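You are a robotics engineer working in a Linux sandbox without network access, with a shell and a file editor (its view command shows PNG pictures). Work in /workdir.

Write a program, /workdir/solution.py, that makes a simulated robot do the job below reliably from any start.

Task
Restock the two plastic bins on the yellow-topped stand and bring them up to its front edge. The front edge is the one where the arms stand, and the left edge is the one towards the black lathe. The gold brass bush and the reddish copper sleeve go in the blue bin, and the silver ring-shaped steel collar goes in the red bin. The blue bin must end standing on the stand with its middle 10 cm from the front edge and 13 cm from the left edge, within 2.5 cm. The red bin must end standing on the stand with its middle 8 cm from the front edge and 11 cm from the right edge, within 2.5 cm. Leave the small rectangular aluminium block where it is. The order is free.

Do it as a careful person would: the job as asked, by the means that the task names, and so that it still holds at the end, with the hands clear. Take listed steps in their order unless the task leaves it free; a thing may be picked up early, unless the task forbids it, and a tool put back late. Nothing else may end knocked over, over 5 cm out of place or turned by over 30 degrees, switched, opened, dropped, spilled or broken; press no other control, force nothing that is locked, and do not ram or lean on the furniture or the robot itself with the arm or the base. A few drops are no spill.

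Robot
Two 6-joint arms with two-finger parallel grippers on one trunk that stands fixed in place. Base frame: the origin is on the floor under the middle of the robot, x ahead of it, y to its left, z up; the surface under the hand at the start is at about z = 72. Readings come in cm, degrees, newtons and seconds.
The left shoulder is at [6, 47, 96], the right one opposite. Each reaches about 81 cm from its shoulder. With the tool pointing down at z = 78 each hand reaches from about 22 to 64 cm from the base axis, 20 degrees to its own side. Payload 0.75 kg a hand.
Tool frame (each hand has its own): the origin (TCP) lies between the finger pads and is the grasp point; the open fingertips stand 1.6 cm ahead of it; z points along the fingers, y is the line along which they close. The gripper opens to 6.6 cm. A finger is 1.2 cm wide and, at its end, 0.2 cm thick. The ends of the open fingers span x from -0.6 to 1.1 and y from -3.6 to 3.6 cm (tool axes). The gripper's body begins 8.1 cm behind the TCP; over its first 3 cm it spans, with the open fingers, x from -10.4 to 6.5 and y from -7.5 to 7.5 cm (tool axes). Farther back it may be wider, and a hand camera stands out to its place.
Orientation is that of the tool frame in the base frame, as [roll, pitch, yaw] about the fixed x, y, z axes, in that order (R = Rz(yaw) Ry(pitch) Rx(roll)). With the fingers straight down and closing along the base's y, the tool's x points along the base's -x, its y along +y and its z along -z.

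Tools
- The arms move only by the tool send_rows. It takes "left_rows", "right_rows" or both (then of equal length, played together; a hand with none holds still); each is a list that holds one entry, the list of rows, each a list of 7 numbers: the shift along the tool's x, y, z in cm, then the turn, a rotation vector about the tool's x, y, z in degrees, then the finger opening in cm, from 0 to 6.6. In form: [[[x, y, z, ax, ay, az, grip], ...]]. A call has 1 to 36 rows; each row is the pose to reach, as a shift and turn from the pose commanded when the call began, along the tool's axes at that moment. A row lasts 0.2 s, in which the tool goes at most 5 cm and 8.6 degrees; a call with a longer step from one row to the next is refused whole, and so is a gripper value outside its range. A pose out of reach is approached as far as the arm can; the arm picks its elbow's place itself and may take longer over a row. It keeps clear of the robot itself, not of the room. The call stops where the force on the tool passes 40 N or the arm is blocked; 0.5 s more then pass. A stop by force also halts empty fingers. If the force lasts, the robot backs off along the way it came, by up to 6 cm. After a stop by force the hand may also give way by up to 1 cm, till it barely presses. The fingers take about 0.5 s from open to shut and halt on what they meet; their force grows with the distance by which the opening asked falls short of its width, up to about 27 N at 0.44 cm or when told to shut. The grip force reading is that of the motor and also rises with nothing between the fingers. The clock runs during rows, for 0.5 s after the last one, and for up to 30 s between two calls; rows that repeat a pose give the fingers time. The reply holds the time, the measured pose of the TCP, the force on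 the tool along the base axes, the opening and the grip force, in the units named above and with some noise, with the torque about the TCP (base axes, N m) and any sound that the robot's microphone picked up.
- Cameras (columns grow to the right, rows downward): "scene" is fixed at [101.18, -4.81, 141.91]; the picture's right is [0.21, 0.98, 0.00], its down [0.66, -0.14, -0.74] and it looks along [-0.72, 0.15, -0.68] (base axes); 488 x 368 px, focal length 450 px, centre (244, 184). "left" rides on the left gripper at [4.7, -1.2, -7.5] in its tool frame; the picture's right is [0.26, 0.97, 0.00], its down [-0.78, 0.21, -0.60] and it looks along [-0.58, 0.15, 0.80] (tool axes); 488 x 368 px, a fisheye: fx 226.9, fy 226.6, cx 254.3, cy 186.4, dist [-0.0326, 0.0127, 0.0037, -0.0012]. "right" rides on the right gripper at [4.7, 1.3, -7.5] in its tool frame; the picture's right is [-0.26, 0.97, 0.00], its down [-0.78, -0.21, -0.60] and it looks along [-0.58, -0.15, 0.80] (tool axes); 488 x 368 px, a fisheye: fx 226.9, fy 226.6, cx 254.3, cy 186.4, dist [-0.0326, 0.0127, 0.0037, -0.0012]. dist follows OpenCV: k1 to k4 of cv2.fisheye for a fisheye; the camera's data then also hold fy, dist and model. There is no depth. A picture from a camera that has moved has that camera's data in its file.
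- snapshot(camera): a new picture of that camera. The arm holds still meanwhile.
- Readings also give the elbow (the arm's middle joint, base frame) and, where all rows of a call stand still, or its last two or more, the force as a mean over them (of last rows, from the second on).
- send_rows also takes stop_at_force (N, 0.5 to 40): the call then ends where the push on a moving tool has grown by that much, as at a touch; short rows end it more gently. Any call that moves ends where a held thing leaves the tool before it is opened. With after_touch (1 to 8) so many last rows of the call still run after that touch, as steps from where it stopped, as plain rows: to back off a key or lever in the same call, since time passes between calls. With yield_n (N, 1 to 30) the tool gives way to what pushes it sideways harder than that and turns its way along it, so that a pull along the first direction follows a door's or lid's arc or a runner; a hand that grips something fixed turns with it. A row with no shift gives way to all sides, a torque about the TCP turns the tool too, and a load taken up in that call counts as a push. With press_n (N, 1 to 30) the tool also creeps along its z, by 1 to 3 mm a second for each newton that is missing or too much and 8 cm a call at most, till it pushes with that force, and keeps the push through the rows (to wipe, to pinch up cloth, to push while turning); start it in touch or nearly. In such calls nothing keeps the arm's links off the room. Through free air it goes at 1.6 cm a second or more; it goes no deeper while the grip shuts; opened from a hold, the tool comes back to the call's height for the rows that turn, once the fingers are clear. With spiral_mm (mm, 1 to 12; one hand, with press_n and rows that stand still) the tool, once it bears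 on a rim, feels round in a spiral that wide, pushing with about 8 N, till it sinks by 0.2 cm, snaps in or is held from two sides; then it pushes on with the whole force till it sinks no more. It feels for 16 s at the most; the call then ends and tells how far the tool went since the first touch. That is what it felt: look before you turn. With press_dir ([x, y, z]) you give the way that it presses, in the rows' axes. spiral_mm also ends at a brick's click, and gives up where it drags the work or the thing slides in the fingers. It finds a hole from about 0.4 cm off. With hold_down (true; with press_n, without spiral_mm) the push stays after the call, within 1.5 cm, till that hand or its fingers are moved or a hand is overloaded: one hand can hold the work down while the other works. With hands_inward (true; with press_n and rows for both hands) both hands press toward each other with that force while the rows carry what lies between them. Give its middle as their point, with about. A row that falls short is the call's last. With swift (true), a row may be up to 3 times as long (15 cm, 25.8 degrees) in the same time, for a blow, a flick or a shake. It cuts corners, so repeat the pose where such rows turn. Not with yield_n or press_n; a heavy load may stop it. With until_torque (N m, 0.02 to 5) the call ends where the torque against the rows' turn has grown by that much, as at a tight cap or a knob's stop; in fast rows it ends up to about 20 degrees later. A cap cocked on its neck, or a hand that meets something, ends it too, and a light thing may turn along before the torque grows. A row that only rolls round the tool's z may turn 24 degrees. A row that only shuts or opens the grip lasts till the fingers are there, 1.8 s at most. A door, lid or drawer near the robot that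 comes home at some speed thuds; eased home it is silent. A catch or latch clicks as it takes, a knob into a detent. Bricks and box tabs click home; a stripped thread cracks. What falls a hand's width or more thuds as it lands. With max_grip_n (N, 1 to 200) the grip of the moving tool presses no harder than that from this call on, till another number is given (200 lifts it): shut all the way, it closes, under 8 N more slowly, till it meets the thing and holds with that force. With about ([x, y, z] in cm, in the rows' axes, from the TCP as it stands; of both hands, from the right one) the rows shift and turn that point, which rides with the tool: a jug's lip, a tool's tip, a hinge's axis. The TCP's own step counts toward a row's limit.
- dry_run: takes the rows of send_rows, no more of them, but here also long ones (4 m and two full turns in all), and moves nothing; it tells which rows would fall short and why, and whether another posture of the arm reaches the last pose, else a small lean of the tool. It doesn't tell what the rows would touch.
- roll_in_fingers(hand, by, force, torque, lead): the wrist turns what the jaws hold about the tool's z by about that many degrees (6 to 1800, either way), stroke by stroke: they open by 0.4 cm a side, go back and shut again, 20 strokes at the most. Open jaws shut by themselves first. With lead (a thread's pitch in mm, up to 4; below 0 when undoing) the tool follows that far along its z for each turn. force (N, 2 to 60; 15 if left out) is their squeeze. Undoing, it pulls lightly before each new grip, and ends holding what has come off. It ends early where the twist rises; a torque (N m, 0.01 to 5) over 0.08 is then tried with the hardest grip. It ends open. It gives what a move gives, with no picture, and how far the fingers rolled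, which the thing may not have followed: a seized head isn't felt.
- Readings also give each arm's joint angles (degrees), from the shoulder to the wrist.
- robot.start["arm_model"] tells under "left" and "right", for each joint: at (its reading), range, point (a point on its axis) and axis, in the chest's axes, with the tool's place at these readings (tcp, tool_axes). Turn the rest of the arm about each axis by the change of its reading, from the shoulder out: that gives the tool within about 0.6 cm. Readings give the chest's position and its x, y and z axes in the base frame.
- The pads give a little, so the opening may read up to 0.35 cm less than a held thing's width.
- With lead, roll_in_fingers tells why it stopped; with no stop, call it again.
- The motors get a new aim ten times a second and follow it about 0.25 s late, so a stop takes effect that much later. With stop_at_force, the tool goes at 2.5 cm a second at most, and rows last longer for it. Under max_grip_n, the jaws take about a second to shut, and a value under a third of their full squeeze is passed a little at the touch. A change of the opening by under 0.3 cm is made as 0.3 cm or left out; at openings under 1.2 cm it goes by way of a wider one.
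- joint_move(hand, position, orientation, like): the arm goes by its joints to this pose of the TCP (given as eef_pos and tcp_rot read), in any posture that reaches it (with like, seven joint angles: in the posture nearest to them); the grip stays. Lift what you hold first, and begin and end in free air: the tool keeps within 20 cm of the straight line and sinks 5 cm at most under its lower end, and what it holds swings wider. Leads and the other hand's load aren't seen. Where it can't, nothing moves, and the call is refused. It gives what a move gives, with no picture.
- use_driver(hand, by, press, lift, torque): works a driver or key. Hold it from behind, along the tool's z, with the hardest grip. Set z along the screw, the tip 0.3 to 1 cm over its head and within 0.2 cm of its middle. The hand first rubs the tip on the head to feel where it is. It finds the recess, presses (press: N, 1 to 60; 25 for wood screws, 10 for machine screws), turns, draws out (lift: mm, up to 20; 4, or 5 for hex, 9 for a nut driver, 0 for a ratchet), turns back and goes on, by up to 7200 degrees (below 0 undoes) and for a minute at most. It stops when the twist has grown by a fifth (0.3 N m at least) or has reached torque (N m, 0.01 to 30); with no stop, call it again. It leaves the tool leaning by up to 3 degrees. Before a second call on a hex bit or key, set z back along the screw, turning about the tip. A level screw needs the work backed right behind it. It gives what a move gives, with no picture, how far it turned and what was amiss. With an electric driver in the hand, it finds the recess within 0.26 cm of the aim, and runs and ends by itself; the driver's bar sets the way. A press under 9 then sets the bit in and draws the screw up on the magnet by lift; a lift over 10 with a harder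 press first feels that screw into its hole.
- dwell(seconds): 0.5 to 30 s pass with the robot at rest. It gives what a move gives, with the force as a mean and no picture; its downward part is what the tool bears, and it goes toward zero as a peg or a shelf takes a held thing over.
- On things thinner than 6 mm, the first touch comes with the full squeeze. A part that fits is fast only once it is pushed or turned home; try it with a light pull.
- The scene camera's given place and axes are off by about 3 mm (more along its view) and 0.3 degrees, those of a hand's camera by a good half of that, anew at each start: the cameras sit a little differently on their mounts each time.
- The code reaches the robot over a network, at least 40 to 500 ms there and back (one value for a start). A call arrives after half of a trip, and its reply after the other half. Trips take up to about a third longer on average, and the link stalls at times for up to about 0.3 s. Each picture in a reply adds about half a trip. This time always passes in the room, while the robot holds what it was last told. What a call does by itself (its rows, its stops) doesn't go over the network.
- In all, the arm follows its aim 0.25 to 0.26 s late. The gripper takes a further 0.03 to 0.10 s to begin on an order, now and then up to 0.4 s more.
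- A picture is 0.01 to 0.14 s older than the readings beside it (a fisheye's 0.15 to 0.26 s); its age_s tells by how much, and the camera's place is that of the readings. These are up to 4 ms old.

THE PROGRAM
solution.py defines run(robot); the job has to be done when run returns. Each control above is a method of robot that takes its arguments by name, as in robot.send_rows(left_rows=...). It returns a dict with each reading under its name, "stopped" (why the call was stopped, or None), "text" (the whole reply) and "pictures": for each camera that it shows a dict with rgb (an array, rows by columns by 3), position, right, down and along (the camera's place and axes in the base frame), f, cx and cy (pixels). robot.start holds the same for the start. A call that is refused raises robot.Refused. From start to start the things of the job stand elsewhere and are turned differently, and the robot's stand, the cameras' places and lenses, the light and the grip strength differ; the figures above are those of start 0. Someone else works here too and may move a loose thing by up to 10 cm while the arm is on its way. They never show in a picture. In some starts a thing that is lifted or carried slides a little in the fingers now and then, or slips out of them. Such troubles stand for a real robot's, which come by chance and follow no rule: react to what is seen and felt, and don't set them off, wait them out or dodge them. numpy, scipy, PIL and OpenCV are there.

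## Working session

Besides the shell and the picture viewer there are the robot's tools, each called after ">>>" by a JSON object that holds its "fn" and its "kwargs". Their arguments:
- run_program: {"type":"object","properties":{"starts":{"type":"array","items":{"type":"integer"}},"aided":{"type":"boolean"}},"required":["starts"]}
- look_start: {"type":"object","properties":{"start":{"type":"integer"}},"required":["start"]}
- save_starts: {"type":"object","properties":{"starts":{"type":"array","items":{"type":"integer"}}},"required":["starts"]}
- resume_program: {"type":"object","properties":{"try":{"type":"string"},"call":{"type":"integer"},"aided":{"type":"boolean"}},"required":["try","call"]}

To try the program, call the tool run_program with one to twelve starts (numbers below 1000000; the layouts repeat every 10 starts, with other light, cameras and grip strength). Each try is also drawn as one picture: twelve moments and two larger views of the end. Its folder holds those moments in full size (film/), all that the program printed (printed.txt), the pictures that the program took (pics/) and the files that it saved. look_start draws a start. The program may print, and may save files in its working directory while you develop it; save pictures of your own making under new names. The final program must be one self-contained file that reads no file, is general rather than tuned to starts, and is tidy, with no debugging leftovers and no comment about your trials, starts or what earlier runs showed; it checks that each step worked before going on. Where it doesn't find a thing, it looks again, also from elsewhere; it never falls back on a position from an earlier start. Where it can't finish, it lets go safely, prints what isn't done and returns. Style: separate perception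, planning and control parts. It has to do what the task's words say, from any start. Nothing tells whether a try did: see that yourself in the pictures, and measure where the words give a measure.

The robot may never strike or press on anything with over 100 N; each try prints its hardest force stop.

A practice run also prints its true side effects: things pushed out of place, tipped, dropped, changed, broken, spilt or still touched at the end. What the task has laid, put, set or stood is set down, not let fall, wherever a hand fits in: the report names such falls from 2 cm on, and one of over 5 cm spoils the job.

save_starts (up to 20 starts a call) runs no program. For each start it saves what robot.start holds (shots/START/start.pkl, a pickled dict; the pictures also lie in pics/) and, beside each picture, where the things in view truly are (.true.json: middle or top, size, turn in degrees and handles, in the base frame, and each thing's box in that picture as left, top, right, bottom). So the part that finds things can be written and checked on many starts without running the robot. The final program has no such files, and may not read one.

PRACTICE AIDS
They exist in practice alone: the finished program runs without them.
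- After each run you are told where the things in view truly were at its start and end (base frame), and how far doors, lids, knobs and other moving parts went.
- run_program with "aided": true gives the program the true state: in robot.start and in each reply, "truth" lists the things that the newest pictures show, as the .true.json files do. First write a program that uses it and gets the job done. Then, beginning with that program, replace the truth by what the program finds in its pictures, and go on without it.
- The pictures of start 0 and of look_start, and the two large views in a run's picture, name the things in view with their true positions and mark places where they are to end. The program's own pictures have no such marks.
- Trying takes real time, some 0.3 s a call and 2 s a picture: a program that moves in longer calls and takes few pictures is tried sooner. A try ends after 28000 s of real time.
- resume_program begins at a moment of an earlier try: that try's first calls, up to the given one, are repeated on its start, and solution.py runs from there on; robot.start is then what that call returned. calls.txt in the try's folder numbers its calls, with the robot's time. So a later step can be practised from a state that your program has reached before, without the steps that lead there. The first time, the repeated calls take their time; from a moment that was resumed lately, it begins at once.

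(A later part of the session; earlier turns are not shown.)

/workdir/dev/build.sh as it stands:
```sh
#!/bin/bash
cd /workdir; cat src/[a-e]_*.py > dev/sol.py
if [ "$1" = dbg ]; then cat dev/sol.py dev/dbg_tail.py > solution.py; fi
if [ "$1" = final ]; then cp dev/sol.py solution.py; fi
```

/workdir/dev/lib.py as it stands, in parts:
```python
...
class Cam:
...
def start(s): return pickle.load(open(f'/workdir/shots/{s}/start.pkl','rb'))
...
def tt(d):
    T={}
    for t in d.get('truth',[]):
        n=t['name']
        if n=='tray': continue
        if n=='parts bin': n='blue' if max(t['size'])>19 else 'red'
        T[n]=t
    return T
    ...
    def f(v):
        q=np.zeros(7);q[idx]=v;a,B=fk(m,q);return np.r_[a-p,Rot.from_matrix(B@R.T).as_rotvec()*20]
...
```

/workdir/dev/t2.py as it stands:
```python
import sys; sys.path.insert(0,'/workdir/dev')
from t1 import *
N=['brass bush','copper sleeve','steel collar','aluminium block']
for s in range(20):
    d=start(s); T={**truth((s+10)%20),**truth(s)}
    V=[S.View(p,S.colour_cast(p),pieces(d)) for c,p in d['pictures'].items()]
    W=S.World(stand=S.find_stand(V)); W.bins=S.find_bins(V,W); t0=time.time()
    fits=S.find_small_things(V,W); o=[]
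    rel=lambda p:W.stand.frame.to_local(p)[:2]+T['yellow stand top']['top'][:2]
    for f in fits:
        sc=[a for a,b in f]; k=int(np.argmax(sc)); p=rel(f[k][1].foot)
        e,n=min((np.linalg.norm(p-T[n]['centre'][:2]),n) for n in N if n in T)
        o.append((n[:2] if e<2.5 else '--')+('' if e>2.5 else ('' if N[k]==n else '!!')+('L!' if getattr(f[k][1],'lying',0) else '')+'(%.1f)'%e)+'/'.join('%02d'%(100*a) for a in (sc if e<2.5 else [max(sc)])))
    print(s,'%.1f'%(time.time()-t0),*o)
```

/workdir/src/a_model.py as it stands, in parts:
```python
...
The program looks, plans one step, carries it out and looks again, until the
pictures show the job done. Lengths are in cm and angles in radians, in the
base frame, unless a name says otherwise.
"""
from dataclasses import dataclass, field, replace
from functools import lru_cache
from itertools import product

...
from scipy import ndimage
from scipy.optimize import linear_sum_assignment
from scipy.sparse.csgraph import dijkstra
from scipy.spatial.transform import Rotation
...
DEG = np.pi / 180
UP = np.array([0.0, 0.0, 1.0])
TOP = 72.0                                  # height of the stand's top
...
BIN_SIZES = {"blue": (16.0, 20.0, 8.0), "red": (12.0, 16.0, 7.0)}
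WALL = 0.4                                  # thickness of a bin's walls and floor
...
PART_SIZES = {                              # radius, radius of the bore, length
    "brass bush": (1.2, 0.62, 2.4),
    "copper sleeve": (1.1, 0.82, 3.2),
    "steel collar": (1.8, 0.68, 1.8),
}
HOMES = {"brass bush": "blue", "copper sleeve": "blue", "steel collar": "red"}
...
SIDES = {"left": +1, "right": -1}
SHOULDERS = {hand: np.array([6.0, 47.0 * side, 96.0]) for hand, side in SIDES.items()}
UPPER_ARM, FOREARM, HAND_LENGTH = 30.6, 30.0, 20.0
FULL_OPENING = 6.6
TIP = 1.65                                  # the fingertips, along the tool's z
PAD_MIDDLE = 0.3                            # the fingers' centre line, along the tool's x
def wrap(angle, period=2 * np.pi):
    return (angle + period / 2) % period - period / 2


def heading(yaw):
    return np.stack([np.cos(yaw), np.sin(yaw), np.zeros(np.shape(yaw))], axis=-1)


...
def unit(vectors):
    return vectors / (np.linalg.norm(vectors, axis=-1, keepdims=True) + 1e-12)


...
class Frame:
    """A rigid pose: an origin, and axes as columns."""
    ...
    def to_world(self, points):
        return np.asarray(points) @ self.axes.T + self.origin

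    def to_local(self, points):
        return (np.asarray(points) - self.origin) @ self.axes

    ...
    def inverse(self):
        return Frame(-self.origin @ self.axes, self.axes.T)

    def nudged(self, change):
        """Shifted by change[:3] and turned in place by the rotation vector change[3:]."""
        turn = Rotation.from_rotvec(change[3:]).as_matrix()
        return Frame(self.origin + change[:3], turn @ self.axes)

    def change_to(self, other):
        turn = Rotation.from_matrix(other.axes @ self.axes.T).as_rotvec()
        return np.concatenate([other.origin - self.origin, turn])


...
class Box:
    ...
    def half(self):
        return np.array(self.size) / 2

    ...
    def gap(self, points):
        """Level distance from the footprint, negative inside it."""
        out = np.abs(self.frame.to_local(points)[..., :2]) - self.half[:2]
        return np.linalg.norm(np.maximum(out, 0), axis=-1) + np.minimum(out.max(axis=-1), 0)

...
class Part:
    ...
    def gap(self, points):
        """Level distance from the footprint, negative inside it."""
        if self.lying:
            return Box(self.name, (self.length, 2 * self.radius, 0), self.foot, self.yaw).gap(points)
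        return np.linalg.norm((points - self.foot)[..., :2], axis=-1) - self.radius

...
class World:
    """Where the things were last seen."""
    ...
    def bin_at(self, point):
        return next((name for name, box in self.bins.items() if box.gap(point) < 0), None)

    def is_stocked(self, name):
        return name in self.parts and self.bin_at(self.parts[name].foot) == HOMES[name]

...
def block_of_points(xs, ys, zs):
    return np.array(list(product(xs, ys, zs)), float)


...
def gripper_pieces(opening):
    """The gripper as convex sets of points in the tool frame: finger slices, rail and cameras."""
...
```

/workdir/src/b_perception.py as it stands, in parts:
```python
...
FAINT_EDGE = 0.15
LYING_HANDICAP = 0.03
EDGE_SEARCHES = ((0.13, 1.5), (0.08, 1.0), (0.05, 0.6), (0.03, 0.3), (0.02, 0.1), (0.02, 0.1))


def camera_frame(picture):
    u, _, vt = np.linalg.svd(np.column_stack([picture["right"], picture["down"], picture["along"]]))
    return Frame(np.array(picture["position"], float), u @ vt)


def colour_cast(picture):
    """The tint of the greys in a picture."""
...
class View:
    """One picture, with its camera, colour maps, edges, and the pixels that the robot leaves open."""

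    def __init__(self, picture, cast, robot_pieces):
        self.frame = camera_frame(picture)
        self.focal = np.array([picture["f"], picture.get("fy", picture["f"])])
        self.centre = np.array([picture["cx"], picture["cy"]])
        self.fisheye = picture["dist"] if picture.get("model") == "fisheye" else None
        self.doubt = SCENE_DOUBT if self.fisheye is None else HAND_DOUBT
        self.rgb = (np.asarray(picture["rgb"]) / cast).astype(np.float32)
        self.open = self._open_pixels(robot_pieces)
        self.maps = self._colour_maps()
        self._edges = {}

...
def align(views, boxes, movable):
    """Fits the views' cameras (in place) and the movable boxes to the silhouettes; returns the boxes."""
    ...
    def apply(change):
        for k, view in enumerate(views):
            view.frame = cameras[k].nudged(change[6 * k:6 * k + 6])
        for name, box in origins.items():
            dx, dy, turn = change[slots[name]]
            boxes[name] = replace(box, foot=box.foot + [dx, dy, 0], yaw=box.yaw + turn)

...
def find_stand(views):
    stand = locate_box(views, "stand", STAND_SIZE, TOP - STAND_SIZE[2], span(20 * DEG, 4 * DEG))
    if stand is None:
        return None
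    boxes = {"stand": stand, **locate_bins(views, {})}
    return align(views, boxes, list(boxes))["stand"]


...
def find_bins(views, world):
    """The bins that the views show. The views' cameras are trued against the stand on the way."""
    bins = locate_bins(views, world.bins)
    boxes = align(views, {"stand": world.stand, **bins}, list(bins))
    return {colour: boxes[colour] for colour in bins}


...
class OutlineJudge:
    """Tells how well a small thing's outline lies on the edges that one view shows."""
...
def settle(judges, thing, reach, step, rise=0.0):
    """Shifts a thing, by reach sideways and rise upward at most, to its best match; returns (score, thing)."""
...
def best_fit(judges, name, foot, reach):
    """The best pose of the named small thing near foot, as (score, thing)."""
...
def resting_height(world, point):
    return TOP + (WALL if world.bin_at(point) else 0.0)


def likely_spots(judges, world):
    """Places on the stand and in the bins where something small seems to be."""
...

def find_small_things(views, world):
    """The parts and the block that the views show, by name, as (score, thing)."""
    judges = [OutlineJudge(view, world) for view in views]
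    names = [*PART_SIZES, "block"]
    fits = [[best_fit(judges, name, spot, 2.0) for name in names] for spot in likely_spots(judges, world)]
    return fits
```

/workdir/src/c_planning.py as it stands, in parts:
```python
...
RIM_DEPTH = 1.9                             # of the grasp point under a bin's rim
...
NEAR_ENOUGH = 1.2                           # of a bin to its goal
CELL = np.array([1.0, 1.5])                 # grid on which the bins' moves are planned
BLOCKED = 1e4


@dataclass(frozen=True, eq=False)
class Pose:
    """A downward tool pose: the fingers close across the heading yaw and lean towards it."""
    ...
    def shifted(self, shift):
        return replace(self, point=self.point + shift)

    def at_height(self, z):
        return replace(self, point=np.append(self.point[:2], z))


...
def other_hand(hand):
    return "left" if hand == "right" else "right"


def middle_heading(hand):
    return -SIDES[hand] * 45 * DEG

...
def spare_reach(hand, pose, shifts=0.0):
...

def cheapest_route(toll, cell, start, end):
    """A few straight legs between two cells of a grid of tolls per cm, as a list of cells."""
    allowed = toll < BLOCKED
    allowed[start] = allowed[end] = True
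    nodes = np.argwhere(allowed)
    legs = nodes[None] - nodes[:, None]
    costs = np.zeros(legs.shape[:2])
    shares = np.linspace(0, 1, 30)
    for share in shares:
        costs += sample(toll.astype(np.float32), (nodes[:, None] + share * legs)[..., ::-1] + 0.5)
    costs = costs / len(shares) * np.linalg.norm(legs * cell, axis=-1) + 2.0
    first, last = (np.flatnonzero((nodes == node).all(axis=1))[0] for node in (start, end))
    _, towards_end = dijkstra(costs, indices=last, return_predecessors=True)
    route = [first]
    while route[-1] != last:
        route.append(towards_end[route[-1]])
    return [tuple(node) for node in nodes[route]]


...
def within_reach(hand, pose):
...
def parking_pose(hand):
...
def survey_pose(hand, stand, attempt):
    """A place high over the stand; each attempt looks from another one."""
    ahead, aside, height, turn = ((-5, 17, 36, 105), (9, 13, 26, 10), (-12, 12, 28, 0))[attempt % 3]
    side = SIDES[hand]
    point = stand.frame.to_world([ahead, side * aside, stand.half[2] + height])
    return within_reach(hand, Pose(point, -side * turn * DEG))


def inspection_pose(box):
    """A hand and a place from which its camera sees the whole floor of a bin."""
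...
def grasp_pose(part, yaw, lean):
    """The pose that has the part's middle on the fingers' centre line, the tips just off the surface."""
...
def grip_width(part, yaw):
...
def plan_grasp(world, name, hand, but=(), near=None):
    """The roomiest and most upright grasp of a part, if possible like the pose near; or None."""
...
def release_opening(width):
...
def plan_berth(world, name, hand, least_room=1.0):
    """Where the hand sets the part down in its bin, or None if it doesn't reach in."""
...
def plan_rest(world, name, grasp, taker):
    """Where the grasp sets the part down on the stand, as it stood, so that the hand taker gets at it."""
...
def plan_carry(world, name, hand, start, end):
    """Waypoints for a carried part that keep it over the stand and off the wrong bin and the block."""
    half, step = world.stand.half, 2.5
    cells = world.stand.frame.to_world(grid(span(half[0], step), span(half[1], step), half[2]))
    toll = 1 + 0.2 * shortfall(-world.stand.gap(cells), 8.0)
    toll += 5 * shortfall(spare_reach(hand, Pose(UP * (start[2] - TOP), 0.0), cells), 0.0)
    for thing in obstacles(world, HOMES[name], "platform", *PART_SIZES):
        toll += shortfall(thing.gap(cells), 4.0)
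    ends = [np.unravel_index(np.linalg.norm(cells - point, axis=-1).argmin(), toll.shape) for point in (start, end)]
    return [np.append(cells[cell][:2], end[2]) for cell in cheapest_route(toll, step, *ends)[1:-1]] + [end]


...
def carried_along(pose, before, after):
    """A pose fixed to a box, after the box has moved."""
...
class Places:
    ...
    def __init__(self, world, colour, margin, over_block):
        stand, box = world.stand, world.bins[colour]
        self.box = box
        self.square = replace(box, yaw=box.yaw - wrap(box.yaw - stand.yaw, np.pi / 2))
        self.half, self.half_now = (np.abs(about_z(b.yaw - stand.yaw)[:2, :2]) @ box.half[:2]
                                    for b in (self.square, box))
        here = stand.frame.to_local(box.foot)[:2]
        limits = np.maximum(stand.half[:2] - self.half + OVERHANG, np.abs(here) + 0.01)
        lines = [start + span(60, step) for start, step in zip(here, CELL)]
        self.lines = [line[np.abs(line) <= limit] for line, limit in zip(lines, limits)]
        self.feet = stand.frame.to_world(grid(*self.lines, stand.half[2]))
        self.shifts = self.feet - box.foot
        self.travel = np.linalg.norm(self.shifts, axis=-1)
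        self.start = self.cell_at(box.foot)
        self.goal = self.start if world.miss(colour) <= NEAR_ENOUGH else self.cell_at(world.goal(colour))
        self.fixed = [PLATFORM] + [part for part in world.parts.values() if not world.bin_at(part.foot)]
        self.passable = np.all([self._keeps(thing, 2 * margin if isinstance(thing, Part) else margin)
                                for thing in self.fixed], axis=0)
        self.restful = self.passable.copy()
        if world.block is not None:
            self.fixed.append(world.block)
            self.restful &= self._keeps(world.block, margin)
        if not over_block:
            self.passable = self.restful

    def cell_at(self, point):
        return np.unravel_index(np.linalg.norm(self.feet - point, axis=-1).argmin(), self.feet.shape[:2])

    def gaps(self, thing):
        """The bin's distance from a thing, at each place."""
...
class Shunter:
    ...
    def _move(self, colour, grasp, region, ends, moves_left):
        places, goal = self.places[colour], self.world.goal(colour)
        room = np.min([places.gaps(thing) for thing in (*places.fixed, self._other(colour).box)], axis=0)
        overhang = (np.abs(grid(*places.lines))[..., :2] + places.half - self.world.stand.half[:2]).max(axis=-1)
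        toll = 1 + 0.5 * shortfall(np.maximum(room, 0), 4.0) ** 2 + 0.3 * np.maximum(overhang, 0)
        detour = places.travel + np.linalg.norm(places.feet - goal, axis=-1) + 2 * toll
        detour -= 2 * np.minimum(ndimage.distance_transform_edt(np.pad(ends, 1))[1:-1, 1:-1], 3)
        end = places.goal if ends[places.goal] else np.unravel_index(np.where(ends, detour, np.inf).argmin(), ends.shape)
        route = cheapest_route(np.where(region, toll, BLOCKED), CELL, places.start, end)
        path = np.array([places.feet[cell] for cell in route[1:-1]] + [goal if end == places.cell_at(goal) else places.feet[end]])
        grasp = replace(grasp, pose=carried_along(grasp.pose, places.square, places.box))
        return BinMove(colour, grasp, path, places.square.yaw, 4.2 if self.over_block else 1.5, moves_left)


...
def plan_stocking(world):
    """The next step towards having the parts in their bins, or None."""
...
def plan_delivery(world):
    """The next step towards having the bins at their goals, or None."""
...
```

```bash
cd /workdir && df -h . | tail -1 && ls runs/003_start2 runs/003_start2/pics | head -20 && cat > src/d_control.py <<'E'


# =============================================================================
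# Control
# =============================================================================

TRAVEL_HEIGHT = TOP + 15.0                  # the empty hand clears everything here
BRISK, STEADY, GENTLE = 4.0, 2.2, 1.2       # cm per row
ROW_SHIFT, ROW_TURN, ROWS_PER_CALL = 4.9, 8.4 * DEG, 36
FULL_STRETCH = 59.2
OFF_COURSE = 3.0                            # a move that ends farther off has met something


class Setback(Exception):
    """A step didn't go as planned."""


def poses_between(start, end, speed):
    turn = np.hypot(end.yaw - start.yaw, end.lean - start.lean)
    count = int(max(np.linalg.norm(end.point - start.point) / speed, turn / (7.5 * DEG))) + 1
    steps = np.linspace([*start.point, start.yaw, start.lean], [*end.point, end.yaw, end.lean], count + 1)
    return [Pose(step[:3], *step[3:]) for step in steps[1:]]


def frames_between(start, end):
    change = start.change_to(end)
    count = int(max(np.linalg.norm(change[:3]) / ROW_SHIFT, np.linalg.norm(change[3:]) / ROW_TURN)) + 1
    return [start.nudged(change * k / count) for k in range(1, count + 1)]


def swung(frame, pivot, turn):
    """A frame turned by a rotation vector about a pivot."""
    rotation = Rotation.from_rotvec(turn)
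    return Frame(pivot + rotation.apply(frame.origin - pivot), rotation.as_matrix() @ frame.axes)


def wrist_of(frame):
    return frame.to_world([0, 0, -HAND_LENGTH])


class Friction:
    """Leads an arm's aim by as much as its sticky joints will trail it."""

    def __init__(self, hand):
        self.shoulder = SHOULDERS[hand]
        self.backward = np.full(3, 0.5)     # per joint: 0 after its angle has grown, 1 after it has shrunk

    def joint_angles(self, frame):
        """The arm's heading, the upper arm's angle from upright, and the elbow's bend."""
        x, y, z = wrist_of(frame) - self.shoulder
        cosine = (x * x + y * y + z * z - UPPER_ARM ** 2 - FOREARM ** 2) / (2 * UPPER_ARM * FOREARM)
        bend = np.arccos(np.clip(cosine, -1, 1))
        return np.array([np.arctan2(y, x), np.arctan2(np.hypot(x, y), z) - bend / 2, bend])

    def lead(self, before, aim):
        """The command that brings the tool from the frame before to the frame aim."""
        angles = self.joint_angles(aim)
        self.backward = np.clip(self.backward - (angles - self.joint_angles(before)) / (0.4 * DEG), 0, 1)
        radius = np.linalg.norm((aim.origin - self.shoulder)[:2])
        swing, lift, bend = ([-0.15, 0.25, 0.0] + self.backward * [0.3, 0.043 * radius, 1.0]) * DEG
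        hinge = heading(angles[0] + np.pi / 2)
        elbow = self.shoulder + UPPER_ARM * (np.sin(angles[1]) * heading(angles[0]) + np.cos(angles[1]) * UP)
        aim = swung(aim, wrist_of(aim), hinge * (0.47 * bend - 0.15 * DEG))
        aim = swung(aim, elbow, -hinge * bend)
        return swung(aim, self.shoulder, -hinge * lift - UP * swing)


class Arm:
    """One arm with its gripper. Poses given to it are true ones: it makes up for the readings' bias."""

    def __init__(self, robot, hand, readings):
        self.robot, self.hand, self.readings = robot, hand, readings
        self.friction = Friction(hand)
        self.bias = np.zeros(6)             # from the tool as read to the tool as seen
        self.opening = FULL_OPENING
        self._start_from_readings()

    @property
    def as_read(self):
        turn = Rotation.from_euler("xyz", self.readings[f"{self.hand}_tcp_rot"], degrees=True)
        return Frame(np.array(self.readings[f"{self.hand}_eef_pos"], float), turn.as_matrix())

    @property
    def tool(self):
        return self.as_read.nudged(self.bias)

    @property
    def width(self):
        return self.readings[f"{self.hand}_gripper_width"]

    def pieces(self):
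        """The gripper and the links as convex sets of points."""
        tool = self.tool
        joints = [tool.to_world([0, 0, -14]), wrist_of(tool), self.readings[f"{self.hand}_elbow"], SHOULDERS[self.hand]]
        ball = 5.5 * unit(block_of_points(*[(-1, 0, 1)] * 3))
        links = [centre + ball for a, b in zip(joints, joints[1:]) for centre in np.linspace(a, b, 8)]
        return [tool.to_world(piece) for piece in gripper_pieces(self.width)] + links

    def _start_from_readings(self):
        """The robot's commanded pose is unknown at the start and after a stop; the readings stand in."""
        self.command = self.aim = self.as_read
        self.in_step = False
        across, along = self.tool.axes[:, 1], self.tool.axes[:, 2]
        middle = middle_heading(self.hand)
        yaw = middle + wrap(np.arctan2(-across[0], across[1]) - middle)
        self.pose = Pose(self.tool.origin, yaw, np.arcsin(along @ heading(yaw)))

    def _get_in_step(self):
        """A joint move to where the tool already is makes the commanded pose known."""
        orientation = Rotation.from_matrix(self.command.axes).as_euler("xyz", degrees=True)
        with suppress(self.robot.Refused):
            self.readings.update(self.robot.joint_move(
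                hand=self.hand, position=self.command.origin.tolist(), orientation=orientation.tolist(),
                like=self.readings[f"{self.hand}_joint angles"]))
            self.in_step = True

    def _aim_for(self, pose):
        """What the readings should be at a pose; at full stretch the hand leans outward."""
        aim = pose.frame.nudged(-self.bias)
        outward = wrist_of(aim) - SHOULDERS[self.hand]
        lean = max(np.linalg.norm(outward) - FULL_STRETCH, 0) / HAND_LENGTH
        return swung(aim, aim.origin, lean * unit(np.cross(aim.axes[:, 2], outward)))

    def _send(self, commands):
        for first in range(0, len(commands), ROWS_PER_CALL):
            batch = commands[first:first + ROWS_PER_CALL]
            steps = [Frame().change_to(self.command.inverse() @ frame) for frame in batch]
            rows = np.array([[*step[:3], *step[3:] / DEG, self.opening] for step in steps])
            self.readings.update(self.robot.send_rows(**{f"{self.hand}_rows": [rows.tolist()]}))
            self.command = batch[-1]
            if self.readings["stopped"]:
                self._start_from_readings()
                raise Setback(f"the {self.hand} arm was stopped: {self.readings['stopped']}")

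    def move(self, *waypoints, speed=GENTLE):
        """Goes through the waypoints in straight lines and comes to rest."""
        commands = [self.command]
        for waypoint in waypoints:
            for pose in poses_between(self.pose, waypoint, speed):
                before, self.aim = self.aim, self._aim_for(pose)
                commands += frames_between(commands[-1], self.friction.lead(before, self.aim))
            self.pose = waypoint
        self._send(commands[1:] + commands[-1:])
        if self.in_step and np.linalg.norm(self.as_read.origin - self.aim.origin) > OFF_COURSE:
            self._start_from_readings()
            raise Setback(f"the {self.hand} arm didn't get where it was sent")

    def rise(self):
        if self.pose.point[2] < TRAVEL_HEIGHT:
            self.move(self.pose.at_height(TRAVEL_HEIGHT), speed=STEADY)
        if not self.in_step:
            self._get_in_step()

    def travel(self, pose):
        """Goes to a pose, or to the place over it that is clear of everything."""
        self.rise()
        pose = pose.at_height(max(pose.point[2], TRAVEL_HEIGHT))
        if np.abs(self.pose.frame.change_to(pose.frame)).max() > 0.01:
            self.move(pose, speed=BRISK)

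    def open(self, opening):
        self.opening = min(opening, FULL_OPENING)
        self._send([self.command] * 2)

    def grip(self, width):
        """Shuts the fingers on a thing of this width."""
        self.open(0.0)
        self.check_hold(width)

    def check_hold(self, width):
        if not max(width - 0.6, 0.12) < self.width < width + 0.4:
            raise Setback(f"the {self.hand} fingers are {self.width} cm apart instead of {width}")


class Eyes:
    """Takes pictures and learns from them where the hands truly are."""

    def __init__(self, robot, arms):
        self.robot, self.arms = robot, arms
        pictures = robot.start["pictures"]
        self.casts = {camera: colour_cast(picture) for camera, picture in pictures.items()}
        self.mounts = {hand: arm.as_read.inverse() @ camera_frame(pictures[hand]) for hand, arm in arms.items()}

    def look(self, *cameras):
        pieces = [piece for arm in self.arms.values() for piece in arm.pieces()]
        views = {}
        for camera in cameras:
            picture = self.robot.snapshot(camera=camera)["pictures"][camera]
            frame = self.arms[camera].tool @ self.mounts[camera] if camera in self.arms else camera_frame(picture)
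            views[camera] = View(picture, frame, self.casts[camera], pieces)
        return views

    def true_hands(self, views):
        """Takes over the camera poses of views that have been aligned."""
        for hand in views.keys() & self.arms.keys():
            arm = self.arms[hand]
            arm.bias = arm.as_read.change_to(views[hand].frame @ self.mounts[hand].inverse())
E
cat > src/e_job.py <<'E'


# =============================================================================
# The job
# =============================================================================

MAX_ROUNDS, MAX_SETBACKS = 45, 14
CARRY_HEIGHT = TOP + 12.0                   # a held part clears the bins' rims here
MOVED = 1.8                                 # a thing found this far from where it was calls for a new plan


class Job:
    def __init__(self, robot):
        self.robot = robot
        readings = dict(robot.start)
        self.arms = {hand: Arm(robot, hand, readings) for hand in SIDES}
        self.eyes = Eyes(robot, self.arms)
        self.world = World()
        self.working_hand = "left"
        self.setbacks = 0

    def take_turn(self, hand):
        """Clears the other arm away and returns this hand's arm."""
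        idle = other_hand(hand)
        self.arms[idle].travel(parking_pose(idle))
        self.working_hand = hand
        return self.arms[hand]

    def park(self):
        for hand in (self.working_hand, other_hand(self.working_hand)):
            self.arms[hand].travel(parking_pose(hand))

    # ---- Looking ------------------------------------------------------------

    def look(self, *cameras):
        """New views; the bins' places and the hands' biases are brought up to date from them."""
        views = self.eyes.look(*cameras)
        if self.world.stand is None:
            self.world.stand = find_stand(list(views.values()))
        if self.world.stand is None:
            raise Setback("the stand isn't in sight")
        if "scene" in views:
            for box in find_bins(list(views.values()), self.world).values():
                self.world.put_bin(box)
        else:
            align(list(views.values()), {"stand": self.world.stand, **self.world.bins}, [])
        self.eyes.true_hands(views)
        return views

    def note(self, things):
        self.world.block = things.pop("block", self.world.block)
        self.world.parts.update(things)

    def survey(self):
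        """Finds everything anew, from further places as long as something is missing."""
        world = self.world
        world.parts = {name: part for name, part in world.parts.items() if world.bin_at(part.foot)}
        for attempt in range(len(SURVEY_PLACES)):
            for hand in (self.working_hand, other_hand(self.working_hand)):
                self.arms[hand].travel(survey_pose(hand, world.stand, self.setbacks + attempt))
            self.note(find_small_things(self.look("scene", *SIDES).values(), world))
            if not world.missing():
                return
        self.inspect_bins()

    def inspect_bins(self):
        """Looks down into each bin to see what is in it."""
        world = self.world
        for colour in list(world.bins):
            hand, pose = inspection_pose(world.bins[colour])
            self.take_turn(hand).travel(pose)
            things = find_small_things([self.look("scene", hand)[hand]], world)
            world.parts = {name: part for name, part in world.parts.items() if world.bin_at(part.foot) != colour}
            self.note({name: thing for name, thing in things.items() if world.bin_at(thing.foot) == colour})

    # ---- Parts --------------------------------------------------------------

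    def close_in_on_part(self, arm, name, grasp):
        """Comes down by stages, with a look at each, till the part is between the fingers."""
        world = self.world
        for height in (9.0, 4.0, 0.0, 0.0, 0.0):
            arm.move(grasp.pose.shifted((height + 3) * UP), grasp.pose.shifted(height * UP))
            view = self.look(arm.hand, *["scene"] * (height > 5))[arm.hand]
            part = find_again(view, world, world.parts[name], MOVED)
            if part is None:
                del world.parts[name]
                raise Setback(f"the {name} isn't where it was seen")
            world.parts[name] = part
            miss = arm.tool.to_local(grasp_pose(part, grasp.pose.yaw, grasp.pose.lean).point)
            if height == 0 and np.all(np.abs(miss) < (0.35, 0.7, 0.5)):
                return grasp
            grasp = plan_grasp(world, name, arm.hand, near=grasp.pose)
            if grasp is None:
                raise Setback(f"the {arm.hand} hand doesn't get at the {name}")
            if abs(grasp.opening - arm.opening) > 0.3:
                arm.open(grasp.opening)
        raise Setback(f"the {arm.hand} hand doesn't line up with the {name}")

    def plan_set_down(self, step, grasp):
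        if step.relay:
            return plan_rest(self.world, step.name, grasp, other_hand(grasp.hand))
        return plan_berth(self.world, step.name, grasp.hand, least_room=0.5)

    def move_part(self, step):
        world, name = self.world, step.name
        arm = self.take_turn(step.grasp.hand)
        arm.open(step.grasp.opening)
        arm.travel(step.grasp.pose)
        grasp = self.close_in_on_part(arm, name, step.grasp)
        part = world.parts[name]
        width = grip_width(part, grasp.pose.yaw)
        arm.grip(width)
        arm.move(arm.pose.at_height(CARRY_HEIGHT), speed=STEADY)
        arm.check_hold(width)
        for looks in range(4):
            target = self.plan_set_down(step, grasp) or plan_rest(world, name, grasp, arm.hand) or grasp.pose
            over = target.at_height(CARRY_HEIGHT)
            if looks and np.linalg.norm(over.point - arm.pose.point) < MOVED:
                break
            arm.move(*plan_carry(world, name, arm.hand, arm.pose, over), speed=STEADY)
            arm.check_hold(width)
            self.look("scene", arm.hand)
        arm.move(over, target)
        arm.check_hold(width)
        arm.open(release_opening(width))
        foot = arm.tool.to_world([PAD_MIDDLE, 0, 1])
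        world.parts[name] = replace(part, foot=np.append(foot[:2], resting_height(world, foot)))
        arm.rise()

    # ---- Bins ---------------------------------------------------------------

    def close_in_on_wall(self, arm, colour, pose):
        """Comes down by stages, with a look at each, till the bin's wall is between the fingers."""
        planned = dict(self.world.bins)
        target = pose
        for height in (RIM_DEPTH + TIP + 2.0, 0.0, 0.0):
            arm.move(target.shifted((height + 3) * UP), target.shifted(height * UP))
            self.look("scene", arm.hand)
            for name, box in self.world.bins.items():
                if np.linalg.norm(box.foot - planned[name].foot) > MOVED:
                    raise Setback(f"the {name} bin isn't where it was seen")
            target = carried_along(pose, planned[colour], self.world.bins[colour])
            if height == 0 and np.all(np.abs(arm.tool.to_local(target.point)) < (1.0, 0.6, 0.8)):
                return
            if height > 0:
                arm.move(target.shifted(height * UP))
        raise Setback(f"the {arm.hand} hand doesn't line up with the {colour} bin")

    def carry_bin(self, arm, step, path):
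        """Lifts the held bin, takes it along the path, sets it down and looks where it stands."""
        box = self.world.bins[step.colour]
        hold = replace(arm.pose, point=arm.tool.origin)
        poses = [carried_along(hold, box, replace(box, foot=foot, yaw=step.yaw)) for foot in path]
        arm.move(hold.shifted(step.lift * UP))
        arm.check_hold(WALL)
        arm.move(*[pose.shifted(step.lift * UP) for pose in poses], speed=STEADY)
        arm.check_hold(WALL)
        arm.move(poses[-1], speed=GENTLE / 2)
        self.look("scene", arm.hand)

    def move_bin(self, step):
        arm = self.take_turn(step.grasp.hand)
        arm.open(step.grasp.opening)
        arm.travel(step.grasp.pose)
        self.close_in_on_wall(arm, step.colour, step.grasp.pose)
        arm.grip(WALL)
        self.look("scene", arm.hand)
        self.carry_bin(arm, step, step.path)
        for _ in range(2):
            if np.linalg.norm(self.world.bins[step.colour].foot - step.path[-1]) > NEAR_ENOUGH / 2:
                self.carry_bin(arm, step, step.path[-1:])
        arm.open(step.grasp.opening)
        arm.rise()

    # ---- The whole ----------------------------------------------------------

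    def left_to_do(self):
        world = self.world
        return ([f"the {name} isn't in the {home} bin" for name, home in HOMES.items() if not world.is_stocked(name)]
                + [f"the {colour} bin isn't at its place" for colour in BIN_SIZES
                   if colour not in world.bins or world.miss(colour) > 1.5 * NEAR_ENOUGH])

    def do_round(self):
        """Looks and does the next step; returns whether the job was seen to be done."""
        self.survey()
        if len(self.world.bins) < len(BIN_SIZES):
            raise Setback("a bin isn't in sight")
        step = plan_stocking(self.world) or plan_delivery(self.world)
        if isinstance(step, PartMove):
            self.move_part(step)
        elif isinstance(step, BinMove):
            self.move_bin(step)
        else:
            self.inspect_bins()
            if self.left_to_do():
                raise Setback(", ".join(self.left_to_do()))
        return step is None

    def let_go(self):
        """Sets down whatever the working hand holds, and lifts the hand clear."""
        arm = self.arms[self.working_hand]
        if arm.opening == 0:
            arm.open(arm.width + 1.5)
        arm.rise()

    def run(self):
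        troubles = (Setback, self.robot.Refused)
        try:
            self.park()
            for _ in range(MAX_ROUNDS):
                try:
                    self.let_go()
                    if self.setbacks >= MAX_SETBACKS or self.do_round():
                        break
                except troubles as trouble:
                    print(f"Looking again: {trouble}")
                    self.setbacks += 1
        finally:
            with suppress(*troubles):
                self.let_go()
                self.park()
            left = self.left_to_do()
            print("Not done: " + ", ".join(left) if left else "Both bins are stocked and stand at the front edge.")


def run(robot):
    Job(robot).run()
E
python - <<'E'
import re
def sub(f,a,b,n=1):
    s=open(f).read(); assert s.count(a)>=1,(f,a); open(f,'w').write(s.replace(a,b) if n==0 else s.replace(a,b,n))
A,B,C='src/a_model.py','src/b_perception.py','src/c_planning.py'
sub(A,"from dataclasses","from contextlib import suppress\nfrom dataclasses")
sub(A,"from itertools import product","from itertools import combinations, product")
sub(A,"from scipy.optimize import linear_sum_assignment\n","")
sub(A,'''    def is_stocked(''','''    def put_bin(self, box):
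        """Notes a bin's new place; what is in it comes along."""
        before = self.bins.get(box.name, box)
        box = replace(box, yaw=before.yaw + wrap(box.yaw - before.yaw, np.pi))
        for name, part in self.parts.items():
            if before.gap(part.foot) < 0:
                self.parts[name] = replace(part, foot=(box.frame @ before.frame.inverse()).to_world(part.foot))
        self.bins[box.name] = box

    def missing(self):
        names = [name for name in (*BIN_SIZES, *PART_SIZES) if name not in {**self.bins, **self.parts}]
        return names + ["block"] * (self.block is None)

    def is_stocked(''')
sub(B,'''    def __init__(self, picture, cast, robot_pieces):
        self.frame = camera_frame(picture)''','''    def __init__(self, picture, frame, cast, robot_pieces):
        self.frame = frame''')
s=open(B).read(); s=s[:s.index('def find_small_things')]+'''def overlap(a, b):
    return a.gap(b.foot) + b.gap(a.foot) < np.linalg.norm(a.foot - b.foot) - 0.5


def find_small_things(views, world):
    """The parts and the block that the views show, by name."""
    judges = [OutlineJudge(view, world) for view in views]
    spots = likely_spots(judges, world)
    choices = []
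    for name in (*PART_SIZES, "block"):
        fits = [best_fit(judges, name, spot, 2.0) for spot in spots]
        choices.append([fit for fit in fits if fit[0] > LEAST_SCORE] + [(LEAST_SCORE, None)])
    for fits in sorted(product(*choices), key=lambda fits: -sum(score for score, _ in fits)):
        things = [thing for _, thing in fits if thing is not None]
        if not any(overlap(a, b) for a, b in combinations(things, 2)):
            return {thing.name: thing for thing in things}


def find_again(view, world, part, reach):
    """A part's pose from a close view, if it is still within reach of where it was; or None."""
    judges = [OutlineJudge(view, world)]
    foot = np.append(part.foot[:2], resting_height(world, part.foot))
    score, part = settle(judges, best_fit(judges, part.name, foot, reach)[1], 0.4, 0.08, rise=0.5)
    return part if score > LEAST_SCORE else None
'''
s=s.replace("LYING_HANDICAP = 0.03\n","LYING_HANDICAP = 0.03\nLEAST_SCORE = 0.25\n")
open(B,'w').write(s)
sub(C,'''    ahead, aside, height, turn = ((-5, 17, 36, 105), (9, 13, 26, 10), (-12, 12, 28, 0))[attempt % 3]
    side = SIDES[hand]
    point = stand.frame.to_world([ahead, side * aside, stand.half[2] + height])
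    return within_reach(hand, Pose(point, -side * turn * DEG))''','''    ahead, aside, height, turn = SURVEY_PLACES[attempt % len(SURVEY_PLACES)]
    x, y = WORKSPACE_MIDDLE if stand is None else stand.foot[:2]
    side = SIDES[hand]
    return within_reach(hand, Pose(np.array([x + ahead, y + side * aside, TOP + height]), -side * turn * DEG))''')
sub(C,"BLOCKED = 1e4\n","""BLOCKED = 1e4
WORKSPACE_MIDDLE = (43.0, 0.0)
SURVEY_PLACES = (                           # from the stand's middle: ahead, aside, up, degrees turned inward
    (-5, 18, 36, 105), (9, 15, 26, 10), (-12, 15, 28, 0))
""")
sub(C,'''spare_reach(hand, Pose(UP * (start[2] - TOP), 0.0), cells), 0.0)''','''spare_reach(hand, Pose(UP * (start.point[2] - TOP), 0.0), cells), 0.0)''')
sub(C,'''    ends = [np.unravel_index(np.linalg.norm(cells - point, axis=-1).argmin(), toll.shape) for point in (start, end)]
    return [np.append(cells[cell][:2], end[2]) for cell in cheapest_route(toll, step, *ends)[1:-1]] + [end]''','''    route = cheapest_route(toll, step, nearest_cell(cells, start.point), nearest_cell(cells, end.point))
    points = [start.point, *(np.append(cells[cell][:2], end.point[2]) for cell in route[1:-1]), end.point]
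    covered = np.cumsum(np.linalg.norm(np.diff(points, axis=0), axis=1) + 1e-6)
    return [Pose(point, start.yaw + share * (end.yaw - start.yaw), start.lean + share * (end.lean - start.lean))
            for point, share in zip(points[1:], covered / covered[-1])]''')
sub(C,'''def cheapest_route(''','''def nearest_cell(cells, point):
    return np.unravel_index(np.linalg.norm(cells - point, axis=-1).argmin(), cells.shape[:2])


def cheapest_route(''')
sub(C,'''    def cell_at(self, point):
        return np.unravel_index(np.linalg.norm(self.feet - point, axis=-1).argmin(), self.feet.shape[:2])

''','')
sub(C,"self.cell_at(","nearest_cell(self.feet, ",0)
sub(C,"places.cell_at(","nearest_cell(places.feet, ",0)
E
cat > dev/dbg_tail.py <<'E'


# ---- development logging ----
import pickle, time, dataclasses, traceback
LOG = []
def plain(o):
    if dataclasses.is_dataclass(o): return {'__c': type(o).__name__, **{f.name: plain(getattr(o, f.name)) for f in dataclasses.fields(o)}}
    if isinstance(o, View): return {'__view': o._n, 'frame': plain(o.frame)}
    if isinstance(o, dict): return {k: plain(v) for k, v in o.items()}
    if isinstance(o, tuple): return tuple(plain(v) for v in o)
    if isinstance(o, (list, type({}.values()))): return [plain(v) for v in o]
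    if isinstance(o, (Arm, Job)): return getattr(o, 'hand', None)
    return o
class Proxy:
    def __init__(s, r): s.r = r; s.start = r.start; s.Refused = r.Refused; s.n = 0
    def __getattr__(s, name):
        def call(**k):
            s.n += 1
            try: d = getattr(s.r, name)(**k)
            except s.Refused as e: LOG.append(('refused', name, str(e))); raise
            LOG.append(('call', name, s.n, k if name != 'send_rows' else {a: len(b[0]) for a, b in k.items() if 'rows' in a}, {a: b for a, b in d.items() if a != 'pictures'})); return d
        return call
_vi = View.__init__
def _view(s, picture, frame, cast, pieces):
    _vi(s, picture, frame, cast, pieces); s._n = len(LOG)
    LOG.append(('view', {**picture, 'rgb': cv2.imencode('.png', np.asarray(picture['rgb']))[1]}, plain(frame), cast, [p.astype(np.float32) for p in pieces]))
View.__init__ = _view
def _wrap(f):
    def g(*a, **k):
        pa = plain(a); t0 = time.process_time(); r = f(*a, **k); LOG.append(('fn', f.__name__, pa, plain(r), time.process_time() - t0)); return r
    return g
for _n in ('find_stand', 'find_bins', 'find_small_things', 'find_again', 'plan_stocking', 'plan_delivery'): globals()[_n] = _wrap(globals()[_n])
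_mv = Arm.move
def _move(s, *w, **k):
    try: _mv(s, *w, **k)
    finally: LOG.append(('move', s.hand, plain(w), plain(s.aim), plain(s.command), plain(s.as_read), s.friction.backward.copy(), s.bias.copy(), s.opening))
Arm.move = _move
_th = Eyes.true_hands
def _true(s, views):
    _th(s, views); LOG.append(('bias', {h: (s.arms[h].bias.copy(), plain(s.arms[h].tool)) for h in views if h in s.arms}, plain(views)))
Eyes.true_hands = _true
def _si(s, m): LOG.append(('setback', m)); Exception.__init__(s, m)
Setback.__init__ = _si
def run(robot):
    LOG.append(('start', {a: b for a, b in robot.start.items() if a != 'pictures'}))
    try: Job(Proxy(robot)).run()
    finally: pickle.dump(LOG, open('log.pkl', 'wb'))
E
dev/build.sh dbg && python -c "import solution" && sed -i 's/S.View(p,S.colour_cast/S.View(p,S.camera_frame(p),S.colour_cast/' dev/t1.py dev/t2.py
```

```text
/dev/vda        252G  1.6G   80G   2% /
runs/003_start2:
calls.txt
film
film.png
log.pkl
pics
printed.txt
rec.pkl
solution.py

runs/003_start2/pics:
000_left.json
000_left.png
000_right.json
000_right.png
000_scene.json
000_scene.png
003_scene.json
003_scene.png
004_left.json
```

>>> {"fn": "run_program", "kwargs": {"starts": [0,3], "aided": true}}

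```text
start 0: the program ran to its end; ended at 253 s after 151 calls; force stops 0; side effects: none; picture: runs/004_start0/film.png
truly, at the start (base frame, cm): brass bush middle [42.9, 9.8, 73.2], turned -102.0 degrees; tray top [47.4, -6.5, 72.4], turned 0.0 degrees; copper sleeve middle [35.5, 22.0, 73.6], turned 169.0 degrees; steel collar middle [30.6, -10.9, 72.9], turned 76.0 degrees; tray top [50.0, 24.2, 72.4], turned 0.0 degrees; parts bin middle [47.4, -6.5, 76.0], turned 0.0 degrees; yellow stand top top [40.0, 5.0, 72.0], turned -90.0 degrees; parts bin middle [50.0, 24.2, 75.5], turned 0.0 degrees; aluminium block middle [56.0, 11.8, 73.0], turned -90.0 degrees
truly, at the end (base frame, cm): brass bush middle [30.3, 14.8, 73.6], turned -145.0 degrees; tray top [30.2, 17.0, 72.4], turned 1.0 degrees; copper sleeve middle [28.8, 21.4, 74.0], turned 95.0 degrees; steel collar middle [27.7, -8.6, 73.3], turned 133.0 degrees; tray top [28.0, -8.8, 72.4], turned 0.0 degrees; parts bin middle [30.2, 17.0, 76.0], turned 1.0 degrees; yellow stand top top [40.0, 5.0, 72.0], turned -90.0 degrees; parts bin middle [28.0, -8.8, 75.5], turned 0.0 degrees
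Looking again: the blue bin isn't where it was seen
Both bins are stocked and stand at the front edge.

start 3: the program ran to its end; ended at 257 s after 169 calls; force stops 0; side effects: none; picture: runs/004_start3/film.png
truly, at the start (base frame, cm): brass bush middle [30.0, -5.7, 73.2], turned -92.0 degrees; tray top [48.9, -15.8, 72.4], turned 0.0 degrees; copper sleeve middle [39.0, 5.0, 73.6], turned 5.0 degrees; steel collar middle [38.6, -1.9, 72.9], turned 137.0 degrees; tray top [52.3, 16.4, 72.4], turned 0.0 degrees; parts bin middle [48.9, -15.8, 76.0], turned 0.0 degrees; yellow stand top top [45.0, 0.0, 72.0], turned -90.0 degrees; parts bin middle [52.3, 16.4, 75.5], turned 0.0 degrees
truly, at the end (base frame, cm): brass bush middle [34.2, 9.4, 73.6], turned -107.0 degrees; tray top [34.7, 11.8, 72.4], turned 1.0 degrees; copper sleeve middle [33.5, 14.5, 74.0], turned 30.0 degrees; steel collar middle [32.9, -13.8, 73.3], turned -162.0 degrees; parts bin middle [34.7, 11.8, 76.0], turned 1.0 degrees; yellow stand top top [45.0, 0.0, 72.0], turned -90.0 degrees; parts bin middle [33.0, -14.2, 75.5], turned 0.0 degrees
Both bins are stocked and stand at the front edge.
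```

View /workdir/runs/004_start0/film.png

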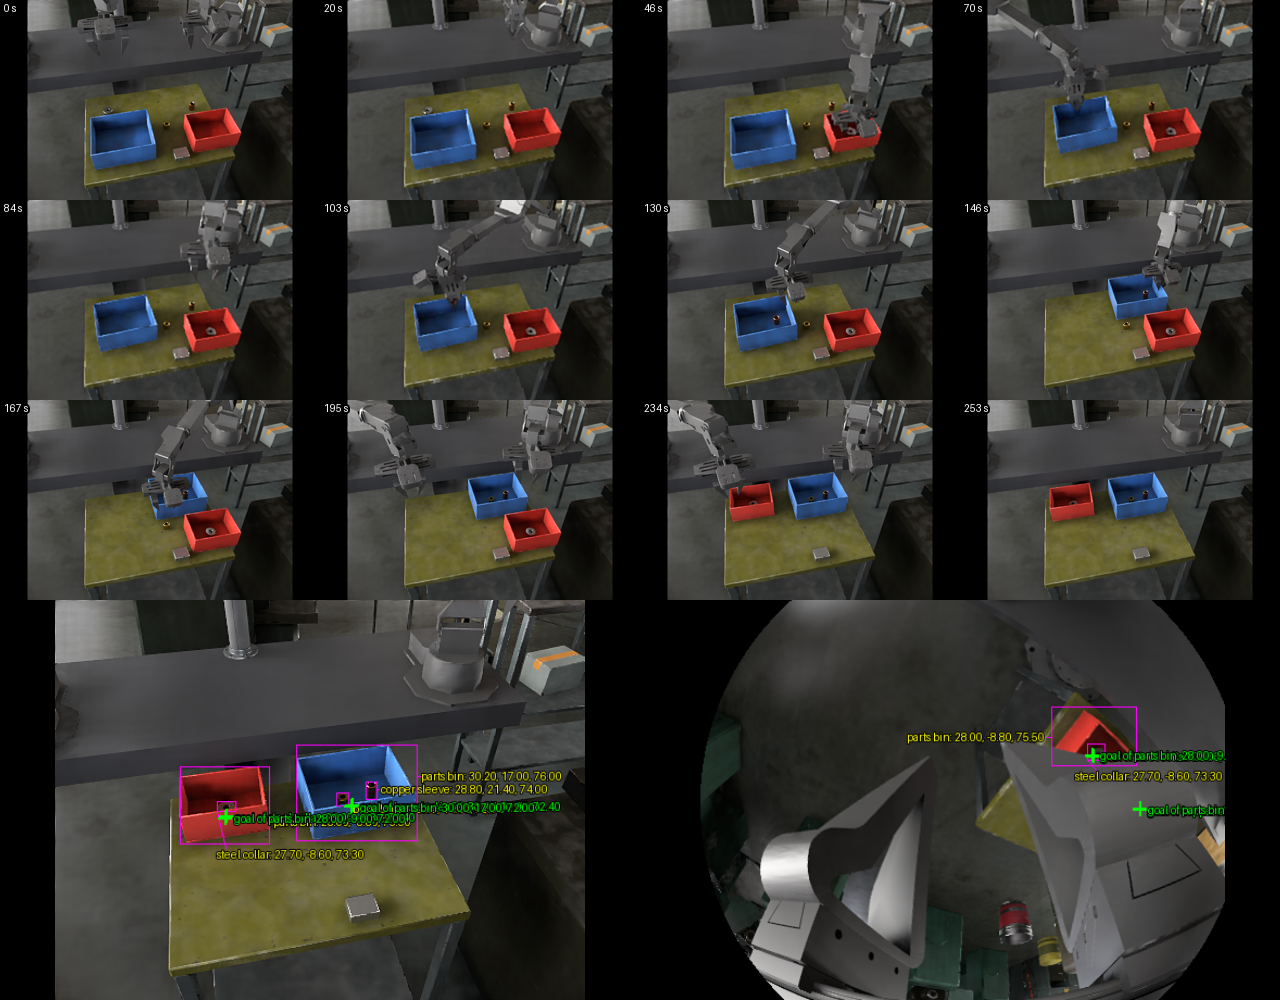

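```bash
cd /workdir && cat > dev/an.py <<'E'
import sys,glob; sys.path.insert(0,'/workdir/dev')
from t1 import *
from dataclasses import replace
NM={'aluminium block':'block','yellow stand top':'stand'}
class Run:
    def __init__(s,d):
        s.d=d; s.L=pickle.load(open(f'/workdir/runs/{d}/log.pkl','rb')); s.T=[]; T={}; s.R=[]; R={}; s.N=[]; n=0
        for e in s.L:
            r=e[1] if e[0]=='start' else e[4] if e[0]=='call' else {}
            if e[0]=='call': n=e[2]
            T={**T,**{NM.get(k,k):{**v,'n':n} for k,v in tt(r).items()}}; s.T.append(T); R={**R,**r}; s.R.append(R); s.N.append(n)
        s.stand=next((s.un(e[3]) for e in s.L if e[0]=='fn' and e[1]=='find_stand' and e[3]),None)
    def view(s,n,frame=None):
        _,p,f,cast,pcs=s.L[n]; v=S.View({**p,'rgb':cv2.imdecode(p['rgb'],-1)},s.un(f),cast,[q.astype(float) for q in pcs])
        if frame: v.frame=s.un(frame)
        return v
    def un(s,o):
        if isinstance(o,dict):
            if '__view' in o: return s.view(o['__view'],o['frame'])
            if '__c' in o:
                c=getattr(S,o['__c']); return c(**{k:s.un(v) for k,v in o.items() if k in c.__dataclass_fields__})
            return {k:s.un(v) for k,v in o.items()}
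        if isinstance(o,(list,tuple)): return type(o)(s.un(v) for v in o)
        return o
    def rel(s,p):
        q=s.stand.frame.to_local(p); return np.r_[q[:2]+s.T[-1]['stand']['top'][:2],p[2]]
    def mine(s,p):
        q=s.stand.frame.to_world(np.r_[np.array(p[:2])-s.T[-1]['stand']['top'][:2],0]); return np.r_[q[:2],p[2]]
    def err(s,i,t):
        return np.linalg.norm(s.rel(t.foot)[:2]-s.T[i][t.name]['centre'][:2]) if t.name in s.T[i] else -1
    def story(s,moves=False):
        o=[]
        for i,e in enumerate(s.L):
            if e[0]=='fn':
                r=s.un(e[3])
                if e[1].startswith('plan') and r: o.append(f'\n#{i} c{s.N[i]} '+(r.name[:2]+('>' if r.relay else '') if isinstance(r,S.PartMove) else r.colour.upper()+f'x{len(r.path)}'+'^'*(r.lift>3))+f':{r.grasp.hand[0].upper()}~{r.grasp.pose.lean/S.DEG:.0f} c{r.grasp.cost:.1f}')
                if e[1]=='find_small_things': o.append('S['+' '.join(f'{n[:2]}{s.err(i,t):.1f}'+'L'*getattr(t,'lying',0) for n,t in r.items())+']')
                if e[1]=='find_again': o.append('a:'+('None' if r is None else f'{s.err(i,r):.1f}/{r.foot[2]-72:+.1f}'+'L'*r.lying))
                if e[1]=='find_bins': o.append('b'+('%.1f'%max(s.err(i,t) for t in r.values()) if len(r)==2 else '!'))
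            if e[0] in('setback','refused'): o.append(f'!!#{i} {e[1:]}')
            if e[0]=='call' and e[4].get('stopped'): o.append(f'STOP c{e[2]}')
            if e[0]=='call' and any(w in e[4]['text'] for w in('thud','sound','heard')): o.append(f'SOUND c{e[2]}')
        print(s.d,*o)
if __name__=='__main__':
    for a in sys.argv[1:]:
        for d in sorted(glob.glob(f'/workdir/runs/{a}')): Run(d.split('/')[-1]).story()
E
python dev/an.py '004*'; du -sh runs/004*
```

```text
004_start0 b0.1 S[br0.2 co0.2 st0.1 bl0.3] 
#21 c9 st:L~16 c1.2 b0.1 a:0.2/-0.5 a:0.3/-0.4 a:0.3/-0.2 b0.1 b0.3 S[br0.1 co0.3 st0.3 bl0.2] 
#77 c32 BLUEx1:R~0 c10.0 b0.2 !!#91 ("the blue bin isn't where it was seen",) b0.2 S[br0.3 co0.5L st0.2 bl0.1] 
#107 c44 co:L~0 c0.1 b0.1 a:0.2/+0.5 a:0.2/-0.4 a:0.4/-0.5 b0.1 b0.1 S[br0.2 co0.1 st0.2 bl0.1] 
#163 c67 BLUEx2:L~0 c11.0 b0.1 b0.1 b0.1 b0.4 b0.4 S[br0.4 co0.4 st0.4 bl0.3] 
#222 c92 br:L~0 c0.2 b0.2 a:0.4/-0.5 a:0.2/+0.0 a:0.2/-0.3 b0.1 b0.4 S[br0.5 co0.4 st0.5 bl0.4] 
#281 c117 REDx4:L~12 c12.0 b0.4 b0.6 b0.6 b0.2 b0.3 S[br0.3 co0.1 st0.3 bl0.1] b0.3 S[br0.2 co0.1] b0.2 S[br32.4L co37.3L st0.1 bl0.1]
004_start3 b0.1 S[br0.1 co0.1 st0.1 bl0.1] 
#21 c9 br:R~0 c0.0 b0.1 a:0.3/-0.5 a:0.4/-0.5 a:0.5/-0.2 b0.1 b0.2 S[br0.0 co0.2 st0.1 bl0.1] 
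#77 c32 st:L~8 c0.5 b0.1 a:0.2/-0.5 a:0.2/-0.4 a:0.2/-0.2 b0.2 b0.1 S[br0.1 co0.1 st0.1 bl0.1] 
#133 c55 co:R~16 c1.0 b0.0 a:0.2/-0.4 a:0.2/-0.1 a:0.3/-0.2 a:0.2/-0.2 b0.1 b0.2 S[br0.1 co0.1 st0.1 bl0.1] 
#196 c80 REDx4:L~0 c11.0 b0.1 b0.1 b0.2 b0.5 b0.6 b0.2 S[br0.2 co0.1 st0.2 bl0.1] 
#268 c110 BLUEx3:R~12 c12.0 b0.9 b1.0 b1.0 b0.1 b0.2 S[br0.2 co0.2 st0.3 bl0.1] 
#328 c135 REDx1:R~0 c10.0 b0.1 b0.1 b0.1 b0.2 b0.2 S[br0.2 co0.2 st0.2 bl0.1] b0.1 S[br0.1 co0.1 st18.0L bl0.2] b0.1 S[br21.5L co35.4L st0.1 bl0.1]
38M	runs/004_start0
40M	runs/004_start3
```

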